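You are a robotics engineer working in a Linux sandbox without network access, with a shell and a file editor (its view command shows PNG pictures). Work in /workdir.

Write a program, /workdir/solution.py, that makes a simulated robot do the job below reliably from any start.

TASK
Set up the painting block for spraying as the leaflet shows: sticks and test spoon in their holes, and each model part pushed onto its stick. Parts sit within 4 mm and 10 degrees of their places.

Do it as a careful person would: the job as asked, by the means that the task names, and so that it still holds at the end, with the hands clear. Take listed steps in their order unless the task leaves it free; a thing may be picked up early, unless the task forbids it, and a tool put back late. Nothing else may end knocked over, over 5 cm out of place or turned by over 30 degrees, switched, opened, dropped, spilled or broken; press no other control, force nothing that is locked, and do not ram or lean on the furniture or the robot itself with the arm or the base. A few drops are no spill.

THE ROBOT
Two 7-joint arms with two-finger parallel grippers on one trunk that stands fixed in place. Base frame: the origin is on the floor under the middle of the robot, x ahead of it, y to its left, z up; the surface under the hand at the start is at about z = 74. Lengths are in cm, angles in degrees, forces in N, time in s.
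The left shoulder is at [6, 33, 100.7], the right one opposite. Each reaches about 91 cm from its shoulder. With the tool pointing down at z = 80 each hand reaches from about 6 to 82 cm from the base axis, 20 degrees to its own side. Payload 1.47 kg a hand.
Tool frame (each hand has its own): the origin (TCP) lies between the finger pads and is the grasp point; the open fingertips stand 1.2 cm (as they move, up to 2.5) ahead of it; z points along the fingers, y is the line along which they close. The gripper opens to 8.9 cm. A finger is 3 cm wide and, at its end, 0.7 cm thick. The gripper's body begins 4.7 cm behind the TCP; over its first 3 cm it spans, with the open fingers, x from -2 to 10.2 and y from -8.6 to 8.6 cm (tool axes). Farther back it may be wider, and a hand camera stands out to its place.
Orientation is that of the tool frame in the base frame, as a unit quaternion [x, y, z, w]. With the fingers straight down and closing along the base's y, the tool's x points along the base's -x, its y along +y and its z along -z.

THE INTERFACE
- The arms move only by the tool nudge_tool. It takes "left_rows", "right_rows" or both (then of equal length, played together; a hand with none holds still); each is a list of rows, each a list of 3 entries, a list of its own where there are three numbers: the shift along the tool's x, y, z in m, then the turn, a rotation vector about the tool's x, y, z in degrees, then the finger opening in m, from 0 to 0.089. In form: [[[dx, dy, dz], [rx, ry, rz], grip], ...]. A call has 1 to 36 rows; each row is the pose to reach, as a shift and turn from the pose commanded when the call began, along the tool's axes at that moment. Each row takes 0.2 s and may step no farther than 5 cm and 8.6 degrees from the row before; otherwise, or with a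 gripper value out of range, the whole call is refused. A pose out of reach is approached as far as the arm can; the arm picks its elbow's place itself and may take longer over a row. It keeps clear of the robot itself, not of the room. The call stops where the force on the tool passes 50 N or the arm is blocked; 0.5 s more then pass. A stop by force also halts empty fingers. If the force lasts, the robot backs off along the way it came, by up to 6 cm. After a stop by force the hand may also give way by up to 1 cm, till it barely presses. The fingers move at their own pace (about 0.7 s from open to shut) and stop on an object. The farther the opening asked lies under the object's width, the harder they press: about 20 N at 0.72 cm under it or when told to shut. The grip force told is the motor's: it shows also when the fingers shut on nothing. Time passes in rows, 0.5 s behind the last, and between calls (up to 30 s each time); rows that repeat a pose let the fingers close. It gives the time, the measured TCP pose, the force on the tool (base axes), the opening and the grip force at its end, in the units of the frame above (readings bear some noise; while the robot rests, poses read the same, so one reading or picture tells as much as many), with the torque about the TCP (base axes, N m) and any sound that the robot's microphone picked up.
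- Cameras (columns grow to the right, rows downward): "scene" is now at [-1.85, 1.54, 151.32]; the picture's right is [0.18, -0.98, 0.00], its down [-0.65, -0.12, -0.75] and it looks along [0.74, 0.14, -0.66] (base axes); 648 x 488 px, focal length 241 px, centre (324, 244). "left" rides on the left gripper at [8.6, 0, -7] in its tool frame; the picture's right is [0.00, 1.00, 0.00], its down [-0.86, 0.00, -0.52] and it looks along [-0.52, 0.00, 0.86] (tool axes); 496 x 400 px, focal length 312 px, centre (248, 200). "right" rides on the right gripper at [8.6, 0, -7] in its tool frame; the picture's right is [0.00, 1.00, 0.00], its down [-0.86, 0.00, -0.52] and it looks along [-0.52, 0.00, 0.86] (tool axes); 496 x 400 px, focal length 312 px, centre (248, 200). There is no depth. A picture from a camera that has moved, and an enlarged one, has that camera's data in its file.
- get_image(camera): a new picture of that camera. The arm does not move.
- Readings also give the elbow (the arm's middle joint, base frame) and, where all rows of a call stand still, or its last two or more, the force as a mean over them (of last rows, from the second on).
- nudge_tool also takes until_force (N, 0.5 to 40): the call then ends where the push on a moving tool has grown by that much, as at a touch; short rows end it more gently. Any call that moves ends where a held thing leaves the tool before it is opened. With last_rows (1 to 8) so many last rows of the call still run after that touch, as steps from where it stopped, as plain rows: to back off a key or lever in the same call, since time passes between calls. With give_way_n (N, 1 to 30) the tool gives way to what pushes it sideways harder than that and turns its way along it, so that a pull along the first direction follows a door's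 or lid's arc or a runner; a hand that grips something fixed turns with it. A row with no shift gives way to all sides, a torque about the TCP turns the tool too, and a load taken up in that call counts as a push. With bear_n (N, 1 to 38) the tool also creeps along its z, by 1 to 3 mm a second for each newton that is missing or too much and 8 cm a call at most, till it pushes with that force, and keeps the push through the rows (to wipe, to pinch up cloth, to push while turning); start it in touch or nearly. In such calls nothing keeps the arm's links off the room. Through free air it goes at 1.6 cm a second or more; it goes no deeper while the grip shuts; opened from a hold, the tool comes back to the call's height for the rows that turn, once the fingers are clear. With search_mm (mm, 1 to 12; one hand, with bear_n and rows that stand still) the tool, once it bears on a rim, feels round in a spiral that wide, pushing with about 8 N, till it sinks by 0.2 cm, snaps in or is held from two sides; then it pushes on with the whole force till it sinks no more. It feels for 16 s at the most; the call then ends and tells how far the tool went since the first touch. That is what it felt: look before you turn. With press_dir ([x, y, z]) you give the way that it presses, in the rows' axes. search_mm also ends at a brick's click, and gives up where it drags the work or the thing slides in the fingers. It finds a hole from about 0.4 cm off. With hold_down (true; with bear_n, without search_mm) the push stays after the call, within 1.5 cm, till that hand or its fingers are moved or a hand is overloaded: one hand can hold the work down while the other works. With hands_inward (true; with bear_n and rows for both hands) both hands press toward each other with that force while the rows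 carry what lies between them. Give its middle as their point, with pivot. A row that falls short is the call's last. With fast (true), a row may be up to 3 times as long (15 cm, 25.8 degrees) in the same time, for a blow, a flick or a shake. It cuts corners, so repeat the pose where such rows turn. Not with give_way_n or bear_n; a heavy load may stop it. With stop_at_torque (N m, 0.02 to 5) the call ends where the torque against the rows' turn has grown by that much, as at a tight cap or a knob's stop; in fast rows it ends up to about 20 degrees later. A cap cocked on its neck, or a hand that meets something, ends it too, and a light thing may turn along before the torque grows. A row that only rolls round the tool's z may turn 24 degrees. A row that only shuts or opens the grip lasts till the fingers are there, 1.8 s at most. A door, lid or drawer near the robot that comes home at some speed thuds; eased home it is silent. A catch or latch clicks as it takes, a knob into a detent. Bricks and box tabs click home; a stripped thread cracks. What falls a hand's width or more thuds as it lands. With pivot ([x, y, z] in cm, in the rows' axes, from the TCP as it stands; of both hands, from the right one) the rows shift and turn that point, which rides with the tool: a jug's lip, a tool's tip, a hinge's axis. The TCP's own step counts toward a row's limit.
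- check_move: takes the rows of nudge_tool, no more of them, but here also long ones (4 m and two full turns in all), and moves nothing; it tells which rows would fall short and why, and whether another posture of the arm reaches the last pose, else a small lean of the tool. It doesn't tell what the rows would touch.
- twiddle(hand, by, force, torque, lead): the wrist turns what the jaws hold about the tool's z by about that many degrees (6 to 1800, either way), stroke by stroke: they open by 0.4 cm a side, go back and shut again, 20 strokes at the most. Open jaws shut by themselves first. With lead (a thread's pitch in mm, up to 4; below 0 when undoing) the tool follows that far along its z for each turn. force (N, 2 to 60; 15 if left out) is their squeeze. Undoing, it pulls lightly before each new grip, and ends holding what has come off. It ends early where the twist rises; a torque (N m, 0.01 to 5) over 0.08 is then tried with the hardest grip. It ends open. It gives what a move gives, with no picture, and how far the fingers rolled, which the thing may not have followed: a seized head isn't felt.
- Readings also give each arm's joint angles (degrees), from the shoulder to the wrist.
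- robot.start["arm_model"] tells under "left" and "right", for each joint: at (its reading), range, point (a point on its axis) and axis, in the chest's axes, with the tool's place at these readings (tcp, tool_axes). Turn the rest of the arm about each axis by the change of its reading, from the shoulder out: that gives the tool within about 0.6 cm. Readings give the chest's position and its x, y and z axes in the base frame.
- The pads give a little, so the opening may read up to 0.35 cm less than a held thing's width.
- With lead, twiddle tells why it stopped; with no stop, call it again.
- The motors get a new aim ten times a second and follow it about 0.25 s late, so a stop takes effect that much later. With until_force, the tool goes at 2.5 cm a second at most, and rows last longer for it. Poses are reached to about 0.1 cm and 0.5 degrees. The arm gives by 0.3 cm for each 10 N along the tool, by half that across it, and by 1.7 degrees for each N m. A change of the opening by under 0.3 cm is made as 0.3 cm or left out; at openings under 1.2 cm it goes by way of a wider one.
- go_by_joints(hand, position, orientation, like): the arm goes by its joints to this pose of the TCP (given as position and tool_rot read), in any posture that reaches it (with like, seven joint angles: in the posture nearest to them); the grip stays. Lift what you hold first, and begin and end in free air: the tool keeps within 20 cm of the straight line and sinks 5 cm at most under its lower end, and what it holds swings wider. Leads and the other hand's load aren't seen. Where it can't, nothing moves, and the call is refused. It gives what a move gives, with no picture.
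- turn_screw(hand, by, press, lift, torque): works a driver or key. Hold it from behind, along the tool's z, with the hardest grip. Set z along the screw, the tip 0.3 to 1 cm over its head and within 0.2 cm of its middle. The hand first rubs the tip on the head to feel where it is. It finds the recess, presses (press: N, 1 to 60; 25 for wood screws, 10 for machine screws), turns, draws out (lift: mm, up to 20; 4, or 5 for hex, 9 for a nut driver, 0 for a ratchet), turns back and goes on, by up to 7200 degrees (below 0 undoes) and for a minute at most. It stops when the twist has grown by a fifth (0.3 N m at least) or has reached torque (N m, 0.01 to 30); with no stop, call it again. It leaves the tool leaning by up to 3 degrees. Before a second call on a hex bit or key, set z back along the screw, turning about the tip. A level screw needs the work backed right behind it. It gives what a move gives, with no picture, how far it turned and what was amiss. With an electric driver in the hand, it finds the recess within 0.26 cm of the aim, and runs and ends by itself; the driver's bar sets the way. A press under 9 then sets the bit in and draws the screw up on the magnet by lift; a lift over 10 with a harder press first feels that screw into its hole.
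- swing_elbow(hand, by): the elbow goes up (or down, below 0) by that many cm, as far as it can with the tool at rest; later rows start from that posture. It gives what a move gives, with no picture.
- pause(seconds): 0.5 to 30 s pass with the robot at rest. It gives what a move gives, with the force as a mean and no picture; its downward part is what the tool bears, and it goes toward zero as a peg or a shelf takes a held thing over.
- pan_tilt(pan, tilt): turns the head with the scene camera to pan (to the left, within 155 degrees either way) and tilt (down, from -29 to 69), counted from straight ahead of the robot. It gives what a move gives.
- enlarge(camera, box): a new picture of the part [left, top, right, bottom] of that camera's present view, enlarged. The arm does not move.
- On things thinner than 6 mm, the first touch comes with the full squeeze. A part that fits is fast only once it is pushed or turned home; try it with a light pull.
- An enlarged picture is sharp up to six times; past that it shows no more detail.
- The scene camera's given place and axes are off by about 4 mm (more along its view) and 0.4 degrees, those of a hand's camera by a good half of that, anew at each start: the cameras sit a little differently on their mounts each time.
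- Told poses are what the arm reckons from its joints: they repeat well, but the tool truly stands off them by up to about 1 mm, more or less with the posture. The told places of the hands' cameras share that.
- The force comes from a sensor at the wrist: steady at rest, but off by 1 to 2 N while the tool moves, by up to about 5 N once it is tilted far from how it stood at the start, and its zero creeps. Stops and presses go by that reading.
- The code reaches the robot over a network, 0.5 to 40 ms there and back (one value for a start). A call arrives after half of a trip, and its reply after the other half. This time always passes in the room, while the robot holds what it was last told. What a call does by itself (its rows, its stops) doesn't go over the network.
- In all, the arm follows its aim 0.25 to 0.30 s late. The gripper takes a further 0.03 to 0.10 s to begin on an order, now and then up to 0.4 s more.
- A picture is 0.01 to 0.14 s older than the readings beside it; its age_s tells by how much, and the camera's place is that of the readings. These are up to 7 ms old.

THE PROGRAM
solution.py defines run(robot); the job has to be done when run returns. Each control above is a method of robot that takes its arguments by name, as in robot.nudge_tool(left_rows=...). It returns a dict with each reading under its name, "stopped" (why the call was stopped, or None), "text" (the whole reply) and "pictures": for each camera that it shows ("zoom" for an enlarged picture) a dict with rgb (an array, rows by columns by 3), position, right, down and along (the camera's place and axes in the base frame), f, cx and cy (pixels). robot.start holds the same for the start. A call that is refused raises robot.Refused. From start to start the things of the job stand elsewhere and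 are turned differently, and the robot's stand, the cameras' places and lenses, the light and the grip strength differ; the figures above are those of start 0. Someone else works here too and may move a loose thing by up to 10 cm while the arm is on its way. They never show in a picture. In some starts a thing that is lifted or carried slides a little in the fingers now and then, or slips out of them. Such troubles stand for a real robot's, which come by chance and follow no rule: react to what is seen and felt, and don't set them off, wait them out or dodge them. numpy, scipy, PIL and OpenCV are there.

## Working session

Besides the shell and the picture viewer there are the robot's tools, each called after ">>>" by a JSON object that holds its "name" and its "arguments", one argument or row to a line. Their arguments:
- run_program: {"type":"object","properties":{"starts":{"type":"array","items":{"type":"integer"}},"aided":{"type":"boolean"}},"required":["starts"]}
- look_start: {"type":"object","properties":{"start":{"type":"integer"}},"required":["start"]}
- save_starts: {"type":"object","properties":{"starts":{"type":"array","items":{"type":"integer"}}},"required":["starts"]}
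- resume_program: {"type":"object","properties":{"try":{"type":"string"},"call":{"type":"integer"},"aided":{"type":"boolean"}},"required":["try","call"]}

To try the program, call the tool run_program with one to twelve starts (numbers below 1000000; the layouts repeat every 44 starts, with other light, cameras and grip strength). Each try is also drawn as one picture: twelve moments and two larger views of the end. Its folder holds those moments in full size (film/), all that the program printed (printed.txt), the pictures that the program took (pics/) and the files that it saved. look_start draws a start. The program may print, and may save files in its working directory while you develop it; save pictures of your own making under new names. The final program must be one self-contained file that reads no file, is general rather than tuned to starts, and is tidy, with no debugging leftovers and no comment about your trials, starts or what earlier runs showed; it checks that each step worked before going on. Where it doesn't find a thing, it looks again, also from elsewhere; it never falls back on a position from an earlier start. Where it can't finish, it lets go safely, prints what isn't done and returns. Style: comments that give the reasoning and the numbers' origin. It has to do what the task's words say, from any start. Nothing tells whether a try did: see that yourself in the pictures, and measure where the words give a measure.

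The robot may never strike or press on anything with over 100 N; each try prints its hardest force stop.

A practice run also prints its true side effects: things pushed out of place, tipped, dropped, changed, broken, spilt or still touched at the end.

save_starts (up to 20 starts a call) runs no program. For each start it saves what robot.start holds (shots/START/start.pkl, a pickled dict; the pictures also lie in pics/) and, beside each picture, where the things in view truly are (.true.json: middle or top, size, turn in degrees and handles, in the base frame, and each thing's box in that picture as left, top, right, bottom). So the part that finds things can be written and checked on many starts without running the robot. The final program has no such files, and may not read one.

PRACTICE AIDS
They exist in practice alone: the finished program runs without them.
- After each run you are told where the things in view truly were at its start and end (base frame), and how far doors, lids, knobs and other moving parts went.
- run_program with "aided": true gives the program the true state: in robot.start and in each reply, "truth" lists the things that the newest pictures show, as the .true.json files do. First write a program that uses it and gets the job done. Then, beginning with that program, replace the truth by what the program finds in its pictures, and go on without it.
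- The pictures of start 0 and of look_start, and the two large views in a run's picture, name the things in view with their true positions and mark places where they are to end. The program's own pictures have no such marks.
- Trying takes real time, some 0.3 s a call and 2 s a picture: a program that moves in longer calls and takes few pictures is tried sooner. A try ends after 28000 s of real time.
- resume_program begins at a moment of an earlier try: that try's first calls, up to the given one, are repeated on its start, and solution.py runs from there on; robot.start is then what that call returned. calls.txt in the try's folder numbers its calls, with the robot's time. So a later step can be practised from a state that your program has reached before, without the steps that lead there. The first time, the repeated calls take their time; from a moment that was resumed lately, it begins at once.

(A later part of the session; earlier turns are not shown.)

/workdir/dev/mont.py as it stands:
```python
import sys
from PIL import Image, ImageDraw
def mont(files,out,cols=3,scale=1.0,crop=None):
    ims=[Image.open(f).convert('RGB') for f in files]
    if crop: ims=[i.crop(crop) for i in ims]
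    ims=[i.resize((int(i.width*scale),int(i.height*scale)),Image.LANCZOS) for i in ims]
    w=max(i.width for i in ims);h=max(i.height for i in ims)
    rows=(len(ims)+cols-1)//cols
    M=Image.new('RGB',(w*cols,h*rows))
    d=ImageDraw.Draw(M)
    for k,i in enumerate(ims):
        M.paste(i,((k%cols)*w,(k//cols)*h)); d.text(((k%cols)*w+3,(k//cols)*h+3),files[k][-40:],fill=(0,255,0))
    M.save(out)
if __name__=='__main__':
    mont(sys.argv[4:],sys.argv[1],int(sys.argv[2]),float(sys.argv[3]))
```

View /tmp/m.png

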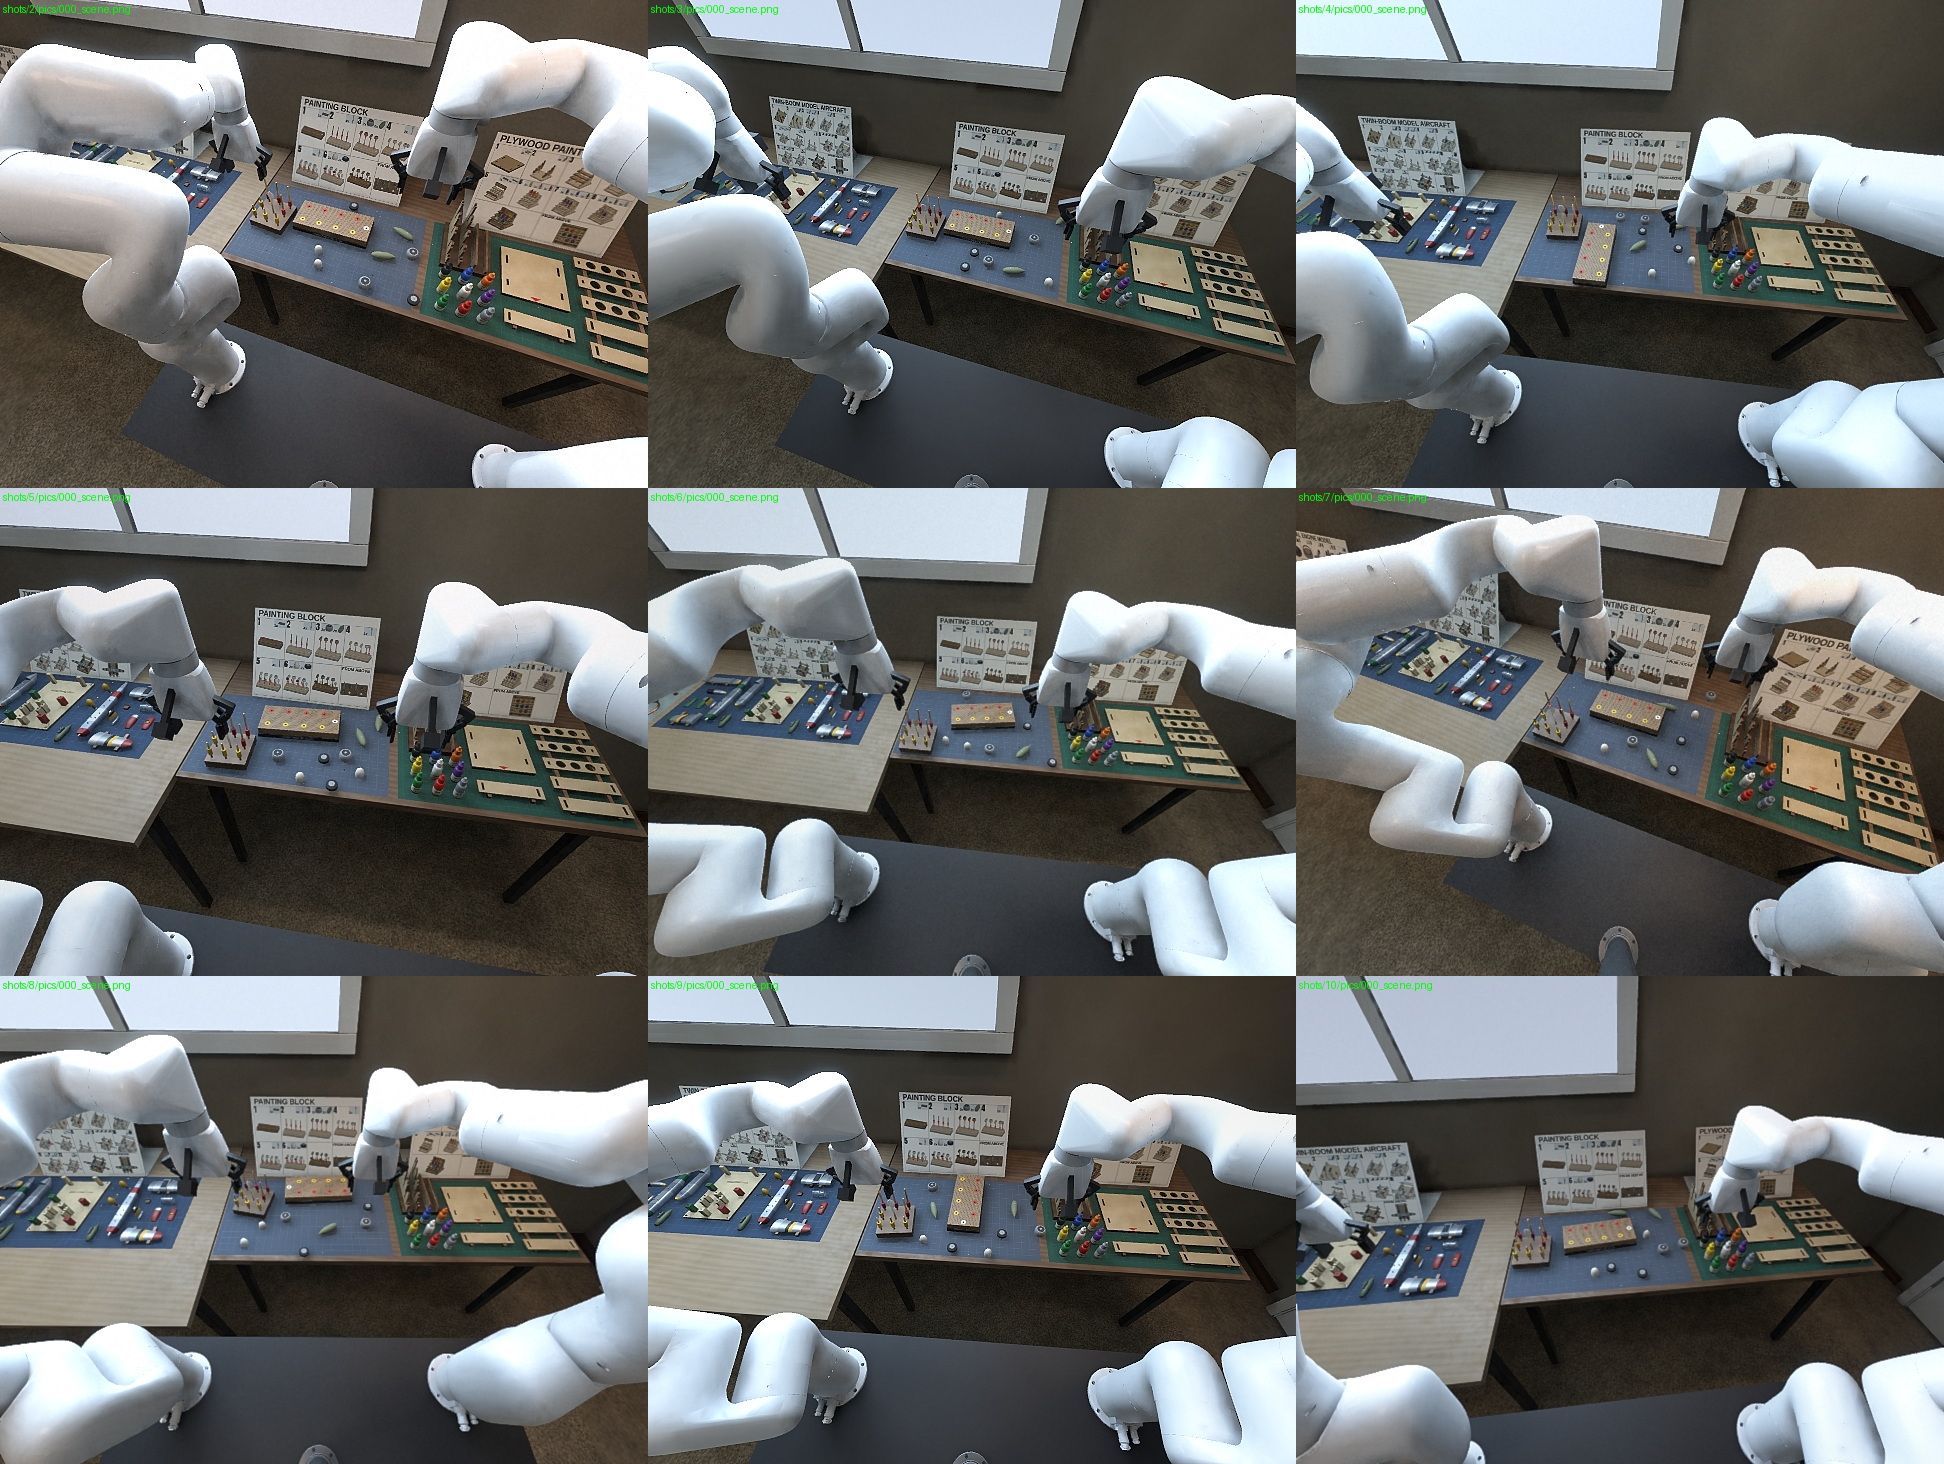

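```bash
cd /workdir; cat > solution.py <<'E'
def run(robot):
    r = robot.enlarge(camera="scene", box=[250,115,385,225])
    print({k:v for k,v in r.items() if k!='pictures'})
    print({k:(v if k!='rgb' else v.shape) for k,v in r['pictures']['zoom'].items()})
    robot.enlarge(camera="scene", box=[250,115,320,170])
    robot.enlarge(camera="scene", box=[190,200,290,295])
    robot.enlarge(camera="scene", box=[260,210,390,310])
    print([m for m in dir(robot) if not m.startswith('_')])
E
```

```text
(no output)
```

>>> {"name": "run_program", "arguments": {
  "starts": [5],
  "aided": true
}}

```text
start 5: the program ran to its end; ended at 0 s after 4 calls; force stops 0; side effects: none; picture: runs/003_start5/film.png
truly, at the start (base frame, cm): painting block middle [75.0, 19.9, 75.8], turned -87.0 degrees; short painting stick middle [56.0, 42.2, 78.8], turned -88.0 degrees; model wheel middle [62.1, 10.3, 74.7], turned 158.0 degrees; short painting stick middle [56.2, 38.0, 78.9], turned -88.0 degrees; model spinner middle [58.2, -0.7, 75.4], turned 41.0 degrees; short painting stick middle [56.3, 33.7, 78.9], turned -88.0 degrees; model wheel middle [52.8, 6.7, 74.7], turned -125.0 degrees; short painting stick middle [60.3, 42.4, 78.9], turned -88.0 degrees; model spinner middle [54.1, 15.8, 75.4], turned -18.0 degrees; tall painting stick middle [60.6, 33.7, 80.8], turned -88.0 degrees; primed drop tank middle [79.7, -5.3, 75.1], turned 177.0 degrees; tall painting stick middle [64.6, 42.5, 80.8], turned -88.0 degrees; round cowling middle [64.0, 4.0, 75.1], turned -73.0 degrees; tall painting stick middle [64.7, 38.2, 80.8], turned -88.0 degrees; primed drop tank middle [72.5, 0.2, 75.1], turned 20.0 degrees; tall painting stick middle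 [64.9, 33.9, 80.8], turned -88.0 degrees
truly, at the end (base frame, cm): painting block middle [75.0, 19.9, 75.8], turned -87.0 degrees; short painting stick middle [56.0, 42.2, 78.8], turned -88.0 degrees; model wheel middle [62.1, 10.3, 74.7], turned 158.0 degrees; short painting stick middle [56.2, 38.0, 78.9], turned -88.0 degrees; model spinner middle [58.2, -0.7, 75.4], turned 41.0 degrees; short painting stick middle [56.3, 33.7, 78.9], turned -88.0 degrees; model wheel middle [52.8, 6.7, 74.7], turned -125.0 degrees; short painting stick middle [60.3, 42.4, 78.9], turned -88.0 degrees; model spinner middle [54.1, 15.8, 75.4], turned -18.0 degrees; tall painting stick middle [60.6, 33.7, 80.8], turned -88.0 degrees; primed drop tank middle [79.7, -5.3, 75.1], turned 177.0 degrees; tall painting stick middle [64.6, 42.5, 80.8], turned -88.0 degrees; round cowling middle [64.0, 4.0, 75.1], turned -73.0 degrees; tall painting stick middle [64.7, 38.2, 80.8], turned -88.0 degrees; primed drop tank middle [72.5, 0.2, 75.1], turned 20.0 degrees; tall painting stick middle [64.9, 33.9, 80.8], turned -88.0 degrees
': [{'name': 'painting block', 'centre': [75.0, 19.9, 75.8], 'size': [25.8, 11.4, 3.6], 'yaw': -87.0, 'tilt': 0, 'foot_top_z': [74.0, 77.6]}, {'name': 'short painting stick', 'centre': [56.0, 42.2, 78.8], 'size': [1.3, 1.3, 8.5], 'yaw': -88.0, 'tilt': 2, 'foot_top_z': [74.6, 83.1]}, {'name': 'model wheel', 'centre': [62.1, 10.3, 74.7], 'size': [3.4, 3.4, 1.5], 'yaw': 158.0, 'tilt': 0, 'foot_top_z': [74.0, 75.5]}, {'name': 'short painting stick', 'centre': [56.2, 38.0, 78.9], 'size': [1.3, 1.3, 8.5], 'yaw': -88.0, 'tilt': 2, 'foot_top_z': [74.6, 83.1]}, {'name': 'model spinner', 'centre': [58.2, -0.7, 75.4], 'size': [2.6, 2.6, 2.8], 'yaw': 41.0, 'tilt': 0, 'foot_top_z':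 [74.0, 76.8]}, {'name': 'short painting stick', 'centre': [56.3, 33.7, 78.9], 'size': [1.3, 1.3, 8.5], 'yaw': -88.0, 'tilt': 2, 'foot_top_z': [74.6, 83.1]}, {'name': 'model wheel', 'centre': [52.8, 6.7, 74.7], 'size': [3.4, 3.4, 1.5], 'yaw': -125.0, 'tilt': 0, 'foot_top_z': [74.0, 75.5]}, {'name': 'short painting stick', 'centre': [60.3, 42.4, 78.9], 'size': [1.3, 1.3, 8.5], 'yaw': -88.0, 'tilt': 2, 'foot_top_z': [74.6, 83.1]}, {'name': 'model spinner', 'centre': [54.1, 15.8, 75.4], 'size': [2.6, 2.6, 2.8], 'yaw': -18.0, 'tilt': 0, 'foot_top_z': [74.0, 76.8]}, {'name': 'tall painting stick', 'centre': [60.6, 33.7, 80.8], 'size': [1.3, 1.3, 12.5], 'yaw': -88.0, 'tilt': 2, 'foot_top_z': [74.6, 87.1]}, {'name': 'primed drop tank', 'centre': [79.7, -5.3, 75.1], 'size': [7.8, 2.3, 2.2], 'yaw': 177.0, 'tilt': 0, 'foot_top_z': [74.0, 76.2]}, {'name': 'tall painting stick', 'centre': [64.6, 42.5, 80.8], 'size': [1.3, 1.3, 12.5], 'yaw': -88.0, 'tilt': 2, 'foot_top_z': [74.6, 87.1]}, {'name': 'round cowling', 'centre': [64.0, 4.0, 75.1], 'size': [3.9, 3.9, 2.3], 'yaw': -73.0, 'tilt': 0, 'foot_top_z': [74.0, 76.3]}, {'name': 'tall painting stick', 'centre': [64.7, 38.2, 80.8], 'size': [1.3, 1.3, 12.5], 'yaw': -88.0, 'tilt': 2, 'foot_top_z': [74.6, 87.1]}, {'name': 'primed drop tank', 'centre': [72.5, 0.2, 75.1], 'size': [7.8, 2.3, 2.2], 'yaw': 20.0, 'tilt': 0, 'foot_top_z': [74.0, 76.2]}, {'name': 'tall painting stick', 'centre': [64.9, 33.9, 80.8], 'size': [1.3, 1.3, 12.5], 'yaw': -88.0, 'tilt': 2, 'foot_top_z': [74.6, 87.1]}]}
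{'position': array([ -2.05,   1.26, 150.86]), 'right': array([ 0.1526, -0.9883,  0.    ]), 'down': array([-0.695 , -0.1073, -0.711 ]), 'along': array([ 0.7027,  0.1085, -0.7032]), 'f': 1490.6, 'cx': 352.8, 'cy': 572.3, 'age_s': 0.041, 'rgb': (488, 648, 3)}
['Refused', 'start']
```

```bash
cd /workdir; ls -R runs/003_start5; cat runs/003_start5/calls.txt; head -c 1500 runs/003_start5/printed.txt
```

```text
runs/003_start5:
calls.txt
film
film.png
pics
printed.txt
solution.py

runs/003_start5/film:
00_0s.png
01_0s.png
02_0s.png
03_0s.png
04_0s.png
05_0s.png
06_0s.png
07_0s.png
08_0s.png
09_0s.png
10_0s.png
11_0s.png

runs/003_start5/pics:
000_left.json
000_left.png
000_right.json
000_right.png
000_scene.json
000_scene.png
001_zoom.json
001_zoom.png
002_zoom.json
002_zoom.png
003_zoom.json
003_zoom.png
004_zoom.json
004_zoom.png
1 0.1 s enlarge
2 0.1 s enlarge
3 0.1 s enlarge
4 0.2 s enlarge
{'stopped': None, 'text': '4.44 times; it has an f, cx and cy of its own', '4.44 times; it has an f, cx and cy of its own': '', 'truth': [{'name': 'painting block', 'centre': [75.0, 19.9, 75.8], 'size': [25.8, 11.4, 3.6], 'yaw': -87.0, 'tilt': 0, 'foot_top_z': [74.0, 77.6]}, {'name': 'short painting stick', 'centre': [56.0, 42.2, 78.8], 'size': [1.3, 1.3, 8.5], 'yaw': -88.0, 'tilt': 2, 'foot_top_z': [74.6, 83.1]}, {'name': 'model wheel', 'centre': [62.1, 10.3, 74.7], 'size': [3.4, 3.4, 1.5], 'yaw': 158.0, 'tilt': 0, 'foot_top_z': [74.0, 75.5]}, {'name': 'short painting stick', 'centre': [56.2, 38.0, 78.9], 'size': [1.3, 1.3, 8.5], 'yaw': -88.0, 'tilt': 2, 'foot_top_z': [74.6, 83.1]}, {'name': 'model spinner', 'centre': [58.2, -0.7, 75.4], 'size': [2.6, 2.6, 2.8], 'yaw': 41.0, 'tilt': 0, 'foot_top_z': [74.0, 76.8]}, {'name': 'short painting stick', 'centre': [56.3, 33.7, 78.9], 'size':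 [1.3, 1.3, 8.5], 'yaw': -88.0, 'tilt': 2, 'foot_top_z': [74.6, 83.1]}, {'name': 'model wheel', 'centre': [52.8, 6.7, 74.7], 'size': [3.4, 3.4, 1.5], 'yaw': -125.0, 'tilt': 0, 'foot_top_z': [74.0, 75.5]}, {'name': 'short painting stick', 'centre': [60.3, 42.4, 78.9], 'size': [1.3, 1.3, 8.5], 'yaw': -88.0, 'tilt': 2, 'foot_top_z': [74.6, 83.1]}, {'name': 'model spinner', 'centre': [54.1, 15.8, 75.4], 'size': [2.6, 2.6, 2.8], 'yaw': -18.0, 'tilt': 0, 'foot_top_z': [74.0, 76.8]}, {'name': 'tall painting stick', 'centre': [60.6, 33.7, 80.8], 'size': [1.3, 1.3, 12.5], 'yaw': -88.0, 'tilt': 2, 'foot_to
```

View /workdir/runs/003_start5/film.png

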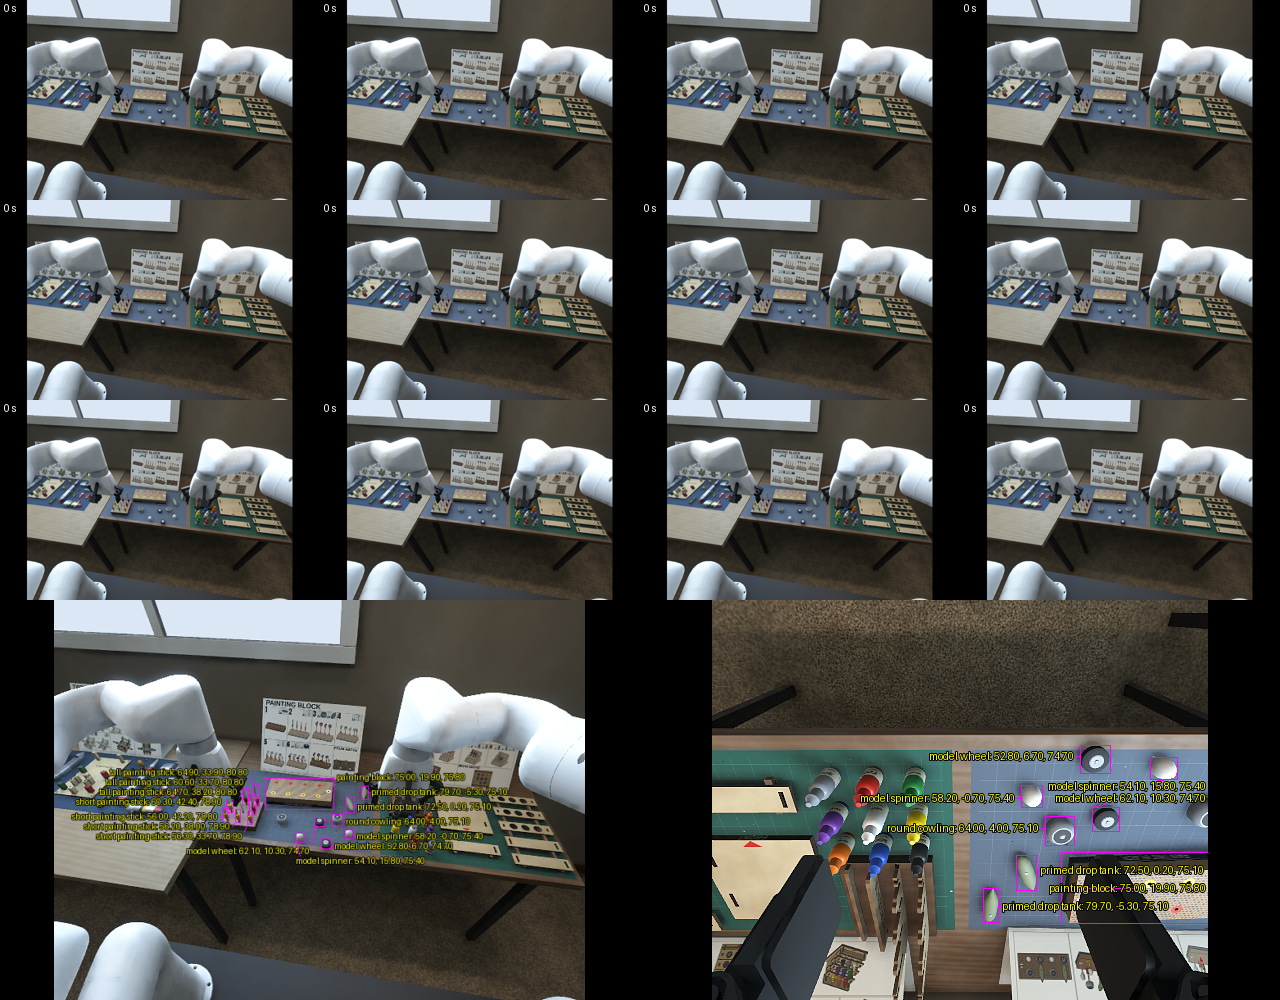

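View /workdir/runs/003_start5/pics/001_zoom.png

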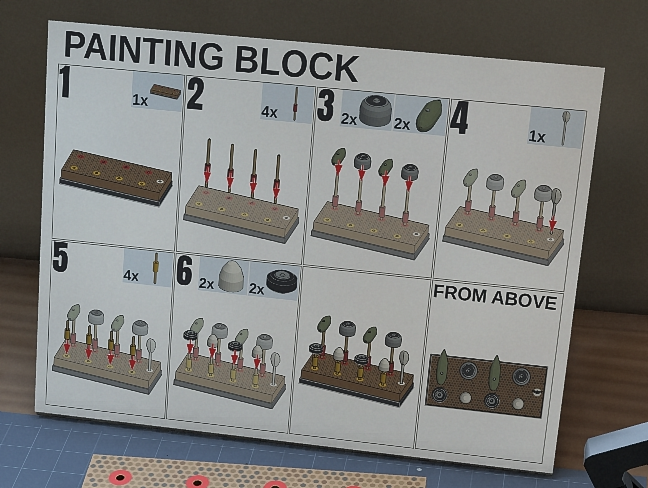

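View /workdir/runs/003_start5/pics/003_zoom.png

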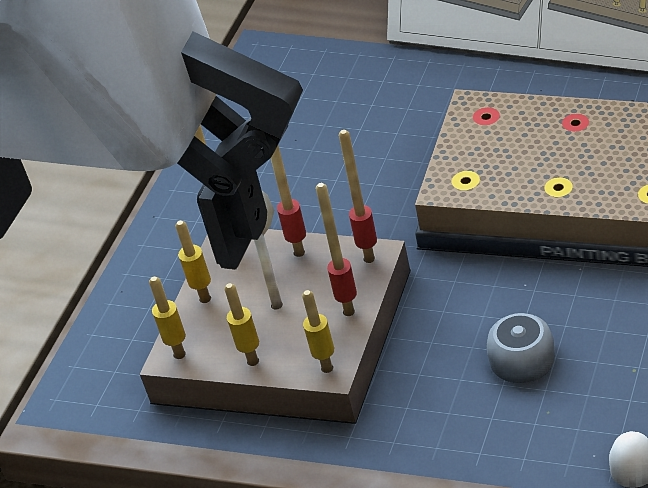

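View /workdir/runs/003_start5/pics/004_zoom.png

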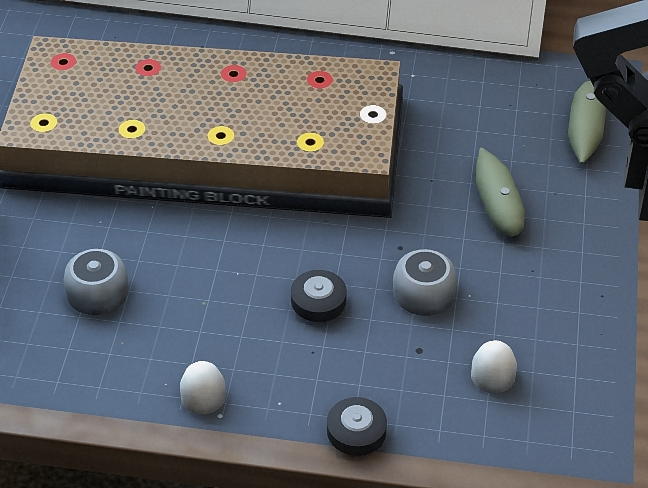

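```bash
cd /workdir; cat > dev/lib0.py <<'E'
import time, pickle
import numpy as np
from scipy.spatial.transform import Rotation as Rot
np.set_printoptions(precision=2, suppress=True, linewidth=200)
DOWN = np.diag([-1.0, 1.0, -1.0])
def rz(a): return Rot.from_euler('z', a, degrees=True).as_matrix()
def ry(a): return Rot.from_euler('y', a, degrees=True).as_matrix()
def rx(a): return Rot.from_euler('x', a, degrees=True).as_matrix()
def ori(yaw=0, tilt=0, roll=0):
    # tilt>0: fingers point away from camera side (forward at yaw 0)
    return rz(yaw) @ ry(-tilt) @ rx(roll) @ DOWN
CAMP = np.array([8.6, 0, -7.0]); CAMA = np.array([-0.5175, 0, 0.8557])
def proj(pic, P):
    d = np.asarray(P, float) - pic['position']
    z = d @ pic['along']
    return np.stack([pic['cx'] + pic['f'] * (d @ pic['right']) / z, pic['cy'] + pic['f'] * (d @ pic['down']) / z], -1)
class B:
    def __init__(s, robot):
        s.r = robot; s.st = dict(robot.start); s.grip = {h: robot.start[h + '_gripper_width'] for h in ('left', 'right')}
        s.truth = robot.start.get('truth'); s.log = []
    def upd(s, r):
        s.st.update(r)
        if r.get('truth'): s.truth = r['truth']
        return r
    def pose(s, h):
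        return np.array(s.st[h + '_position'], float), Rot.from_quat(s.st[h + '_tool_rot']).as_matrix()
    def move(s, h, p=None, R=None, grip=None, step=4.5, rstep=8, hold=0, **kw):
        while True:
            p0, R0 = s.pose(h)
            p = p0 if p is None else np.asarray(p, float); R = R0 if R is None else R
            if grip is not None: s.grip[h] = grip
            d = R0.T @ (p - p0); w = Rot.from_matrix(R0.T @ R).as_rotvec(degrees=True)
            n = max(1, int(np.ceil(max(np.linalg.norm(d) / step, np.linalg.norm(w) / rstep))))
            rows = [[(d * k / n / 100).tolist(), (w * k / n).tolist(), min(0.089, s.grip[h] / 100)] for k in range(1, n + 1)]
            rows += rows[-1:] * hold
            r = s.upd(s.r.nudge_tool(**{h + '_rows': rows[:36]}, **kw))
            if len(rows) <= 36 or r['stopped']: return r
    def rel(s, h, d, grip=None, n=1, hold=0, **kw):
        p0, R0 = s.pose(h)
        if grip is not None: s.grip[h] = grip
        d = R0.T @ np.asarray(d, float)
        rows = [[(d * k / n / 100).tolist(), [0, 0, 0], min(0.089, s.grip[h] / 100)] for k in range(1, n + 1)]
        rows += rows[-1:] * hold
        return s.upd(s.r.nudge_tool(**{h + '_rows': rows}, **kw))
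    def say(s, h, tag=''):
        p, R = s.pose(h); t = s.st
        print(tag, 't', t['time_s'], 'p', p, 'F', t[h + '_force'], 'T', t[h + '_wrist_torque'], 'w', t[h + '_gripper_width'], t[h + '_gripper_force'], 'stop', t['stopped'], 'q', t[h + '_joint angles'])
        ex = [l for l in t['text'].split('\n') if not l.startswith(('left_', 'right_', 'time_s', 'chest', 'head pan'))]
        if ex: print('   >>', ex)
    def pic(s, c):
        return s.upd(s.r.get_image(camera=c))['pictures'][c]
    def cam(s, c):
        p0 = s.r.start['pictures'][c] if c in s.r.start['pictures'] else None
        if p0 is None:
            p0 = s.r.start['pictures'][c] = s.pic(c)
        if c == 'scene': return p0
        p, R = s.pose(c)
        return dict(position=p + R @ CAMP, right=R[:, 1], down=R @ np.array([-0.8557, 0, -0.5175]), along=R @ CAMA, f=p0['f'], cx=p0['cx'], cy=p0['cy'])
    def zoom(s, c, P, size):
        cam = s.cam(c); u, v = proj(cam, P); W, H = cam['cx'] * 2, cam['cy'] * 2
        hw = min(W / 2, size / 2 * cam['f'] / ((np.asarray(P) - cam['position']) @ cam['along'])); hh = hw * H / W
        u = np.clip(u, hw, W - hw); v = np.clip(v, hh, H - hh)
        return s.upd(s.r.enlarge(camera=c, box=[int(round(a)) for a in (u - hw, v - hh, u + hw, v + hh)]))['pictures']['zoom']
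    def look(s, h, P, dist, R):
        s.move(h, np.asarray(P) - R @ (CAMP + CAMA * dist), R)
    def things(s, name):
        return [t for t in s.truth if name in t['name']]
E
cat > dev/e1.py <<'E'
def run(robot):
    b = B(robot)
    t=time.time()
    b.say('left')
    r = b.move('left', [55, 20, 105], ori(0, 30)); b.say('left', 'a'); print(list(r['pictures'].keys()), type(r['pictures']), time.time()-t, [k for k in r])
    b.look('left', [86, 12, 86], 30, ori(0, 30)); b.say('left', 'b')
    b.pic('left')
    for y in (26,16,6,-4):
        for z in (80, 92):
            b.zoom('left', [85+(z-80)*.25, y, z], 16)
    print(b.truth)
    b.move('left', [50, 38, 105], ori(0, 0))
    b.look('left', [60.4, 38, 82], 26, ori(0, 0)); b.say('left', 'c')
    b.pic('left'); print(b.truth)
    b.zoom('left', [60.4, 38, 82], 16); print([t['name'] for t in b.truth])
    b.look('left', [60.4, 38, 82], 28, ori(0, 35)); b.say('left', 'c')
    b.zoom('left', [60.4, 38, 82], 18)
    b.look('left', [60.4, 38, 82], 28, ori(-70, 25)); b.say('left', 'c')
    b.zoom('left', [60.4, 38, 82], 18)
    b.look('left', [60.4, 38, 82], 26, ori(-70, -31)); b.say('left', 'c')
    b.zoom('left', [60.4, 38, 82], 18)
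    b.zoom('left', [60.4, 38, 86], 6)
    print(time.time()-t)
E
cat dev/lib0.py dev/e1.py > solution.py
```

```text
(no output)
```

>>> {"name": "run_program", "arguments": {
  "starts": [5],
  "aided": true
}}

```text
start 5: the program ran to its end; ended at 13 s after 22 calls; force stops 0; side effects: none; picture: runs/004_start5/film.png
truly, at the start (base frame, cm): painting block middle [75.0, 19.9, 75.8], turned -87.0 degrees; short painting stick middle [56.0, 42.2, 78.8], turned -88.0 degrees; model wheel middle [62.1, 10.3, 74.7], turned 158.0 degrees; short painting stick middle [56.2, 38.0, 78.9], turned -88.0 degrees; model spinner middle [58.2, -0.7, 75.4], turned 41.0 degrees; short painting stick middle [56.3, 33.7, 78.9], turned -88.0 degrees; model wheel middle [52.8, 6.7, 74.7], turned -125.0 degrees; short painting stick middle [60.3, 42.4, 78.9], turned -88.0 degrees; model spinner middle [54.1, 15.8, 75.4], turned -18.0 degrees; tall painting stick middle [60.6, 33.7, 80.8], turned -88.0 degrees; primed drop tank middle [79.7, -5.3, 75.1], turned 177.0 degrees; tall painting stick middle [64.6, 42.5, 80.8], turned -88.0 degrees; round cowling middle [64.0, 4.0, 75.1], turned -73.0 degrees; tall painting stick middle [64.7, 38.2, 80.8], turned -88.0 degrees; primed drop tank middle [72.5, 0.2, 75.1], turned 20.0 degrees; tall painting stick middle [64.9, 33.9, 80.8], turned -88.0 degrees
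truly, at the end (base frame, cm): painting block middle [75.0, 19.9, 75.8], turned -87.0 degrees; short painting stick middle [56.0, 42.2, 78.8], turned -88.0 degrees; model wheel middle [62.1, 10.3, 74.7], turned 158.0 degrees; short painting stick middle [56.2, 38.0, 78.9], turned -88.0 degrees; model spinner middle [58.2, -0.7, 75.4], turned 41.0 degrees; short painting stick middle [56.3, 33.7, 78.9], turned -88.0 degrees; model wheel middle [52.8, 6.7, 74.7], turned -125.0 degrees; short painting stick middle [60.3, 42.4, 78.9], turned -88.0 degrees; model spinner middle [54.1, 15.8, 75.4], turned -18.0 degrees; tall painting stick middle [60.6, 33.7, 80.8], turned -88.0 degrees; primed drop tank middle [79.7, -5.3, 75.1], turned 177.0 degrees; tall painting stick middle [64.6, 42.5, 80.8], turned -88.0 degrees; round cowling middle [64.0, 4.0, 75.1], turned -73.0 degrees; tall painting stick middle [64.7, 38.2, 80.8], turned -88.0 degrees; primed drop tank middle [72.5, 0.2, 75.1], turned 20.0 degrees; tall painting stick middle [64.9, 33.9, 80.8], turned -88.0 degrees
 42.4, 78.9], 'size': [1.3, 1.3, 8.5], 'yaw': -88.0, 'tilt': 2, 'foot_top_z': [74.6, 83.1]}, {'name': 'model spinner', 'centre': [54.1, 15.8, 75.4], 'size': [2.6, 2.6, 2.8], 'yaw': -18.0, 'tilt': 0, 'foot_top_z': [74.0, 76.8]}, {'name': 'tall painting stick', 'centre': [60.6, 33.7, 80.8], 'size': [1.3, 1.3, 12.5], 'yaw': -88.0, 'tilt': 2, 'foot_top_z': [74.6, 87.1]}, {'name': 'primed drop tank', 'centre': [79.7, -5.3, 75.1], 'size': [7.8, 2.3, 2.2], 'yaw': 177.0, 'tilt': 0, 'foot_top_z': [74.0, 76.2]}, {'name': 'tall painting stick', 'centre': [64.6, 42.5, 80.8], 'size': [1.3, 1.3, 12.5], 'yaw': -88.0, 'tilt': 2, 'foot_top_z': [74.6, 87.1]}, {'name': 'round cowling', 'centre': [64.0, 4.0, 75.1], 'size':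 [3.9, 3.9, 2.3], 'yaw': -73.0, 'tilt': 0, 'foot_top_z': [74.0, 76.3]}, {'name': 'tall painting stick', 'centre': [64.7, 38.2, 80.8], 'size': [1.3, 1.3, 12.5], 'yaw': -88.0, 'tilt': 2, 'foot_top_z': [74.6, 87.1]}, {'name': 'primed drop tank', 'centre': [72.5, 0.2, 75.1], 'size': [7.8, 2.3, 2.2], 'yaw': 20.0, 'tilt': 0, 'foot_top_z': [74.0, 76.2]}, {'name': 'tall painting stick', 'centre': [64.9, 33.9, 80.8], 'size': [1.3, 1.3, 12.5], 'yaw': -88.0, 'tilt': 2, 'foot_top_z': [74.6, 87.1]}]
['painting block', 'short painting stick', 'model wheel', 'short painting stick', 'model spinner', 'short painting stick', 'model wheel', 'short painting stick', 'model spinner', 'tall painting stick', 'primed drop tank', 'tall painting stick', 'round cowling', 'tall painting stick', 'primed drop tank', 'tall painting stick']
c t 9.8 p [45.86 37.89 92.56] F [0.4, -0.2, -0.1] T [0.07, 0.04, 0.02] w 8.88 0.0 stop None q [43.7, -45.5, -61.0, 158.6, -73.9, 27.7, -138.5]
   >> ["left joints allow a turn about the tool's z of: [40.0, -360.0]"]
c t 11.5 p [49.97 42.7  93.38] F [0.3, 0.2, 0.1] T [0.0, 0.04, -0.05] w 8.88 0.1 stop None q [75.6, -106.3, -67.6, 139.6, -88.0, 86.0, -175.6]
   >> ['left hand out of reach, approached as far as the arm can: row 4 (row 4: joint 7 at its end (1 is at the shoulder); short by 0.8 cm and 3.0 degrees)', "left joints allow a turn about the tool's z of: [0.0, -350.0]"]
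c t 13.1 p [50.24 42.47 93.57] F [0.3, 0.1, 0.2] T [0.02, 0.05, -0.03] w 8.88 0.1 stop None q [80.9, -110.0, -64.0, 138.0, -90.2, 93.7, -175.3]
   >> ['left hand out of reach, approached as far as the arm can: row 1 (row 1: joint 7 at its end (1 is at the shoulder); short by 0.9 cm and 5.0 degrees)', "left joints allow a turn about the tool's z of: [0.0, -350.0]"]
16.945374965667725
```

```bash
cd /workdir; grep -v "^\[{" runs/004_start5/printed.txt | cut -c1-600 | head -12; ls runs/004_start5/pics | grep png | tr '\n' ' '; python3 dev/mont.py /tmp/m.png 4 1 $(ls runs/004_start5/pics/*zoom.png | head -8 | awk 'NR%2==0') $(ls runs/004_start5/pics/*zoom.png | head -8 | awk 'NR%2==1'); python3 dev/mont.py /tmp/m2.png 3 1 $(ls runs/004_start5/pics/*zoom.png | tail -5) $(ls runs/004_start5/pics/*left.png | tail -1)
```

```text
 t 0.0 p [ 41.52  32.36 103.89] F [0.0, 0.0, 0.0] T [0.0, 0.0, 0.0] w 8.88 0.1 stop None q [74.7, -48.2, -51.2, 125.9, -35.6, 89.2, -144.4]
a t 1.6 p [ 54.91  20.01 104.96] F [0.5, 0.3, -0.2] T [0.02, 0.04, -0.02] w 8.88 0.1 stop None q [86.9, -30.5, -58.7, 125.6, -51.1, 52.5, -128.1]
   >> ["left joints allow a turn about the tool's z of: [50.0, -320.0]"]
[] <class 'dict'> 1.0239315032958984 ['stopped', 'text', 'time_s', 'left_position', 'left_tool_rot', 'left_force', 'left_wrist_torque', 'left_gripper_width', 'left_gripper_force', 'left_joint angles', 'left_elbow', 'right_position', 'right_tool_rot', 'right_force', 'right_wrist_torque', 'right_gripper_width', 'right_gripper_force', 'right_joint angles', 'right_elbow', "left joints allow a turn about the tool's z of", 'chest position', 'chest axes', 'head pan, tilt', 'truth', 'pictures']
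b t 3.3 p [70.75 11.83 98.83] F [0.0, -0.5, 0.3] T [0.09, 0.01, 0.03] w 8.88 0.0 stop None q [154.3, -36.3, -119.8, 91.9, -57.6, 50.1, -127.1]
   >> ["left joints allow a turn about the tool's z of: [50.0, -310.0]"]
c t 8.0 p [55.55 37.99 97.22] F [0.4, 0.0, 0.4] T [0.01, 0.05, 0.0] w 8.88 0.0 stop None q [101.0, -30.4, -93.5, 108.1, -31.7, 72.6, -162.3]
   >> ["left joints allow a turn about the tool's z of: [30.0, -350.0]"]
['painting block', 'short painting stick', 'model wheel', 'short painting stick', 'model spinner', 'short painting stick', 'model wheel', 'short painting stick', 'model spinner', 'tall painting stick', 'primed drop tank', 'tall painting stick', 'round cowling', 'tall painting stick', 'primed drop tank', 'tall painting stick']
c t 9.8 p [45.86 37.89 92.56] F [0.4, -0.2, -0.1] T [0.07, 0.04, 0.02] w 8.88 0.0 stop None q [43.7, -45.5, -61.0, 158.6, -73.9, 27.7, -138.5]
   >> ["left joints allow a turn about the tool's z of: [40.0, -360.0]"]
c t 11.5 p [49.97 42.7  93.38] F [0.3, 0.2, 0.1] T [0.0, 0.04, -0.05] w 8.88 0.1 stop None q [75.6, -106.3, -67.6, 139.6, -88.0, 86.0, -175.6]
000_left.png 000_right.png 000_scene.png 003_left.png 004_zoom.png 005_zoom.png 006_zoom.png 007_zoom.png 008_zoom.png 009_zoom.png 010_zoom.png 011_zoom.png 015_left.png 016_zoom.png 018_zoom.png 020_zoom.png 023_zoom.png 024_zoom.png 
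```

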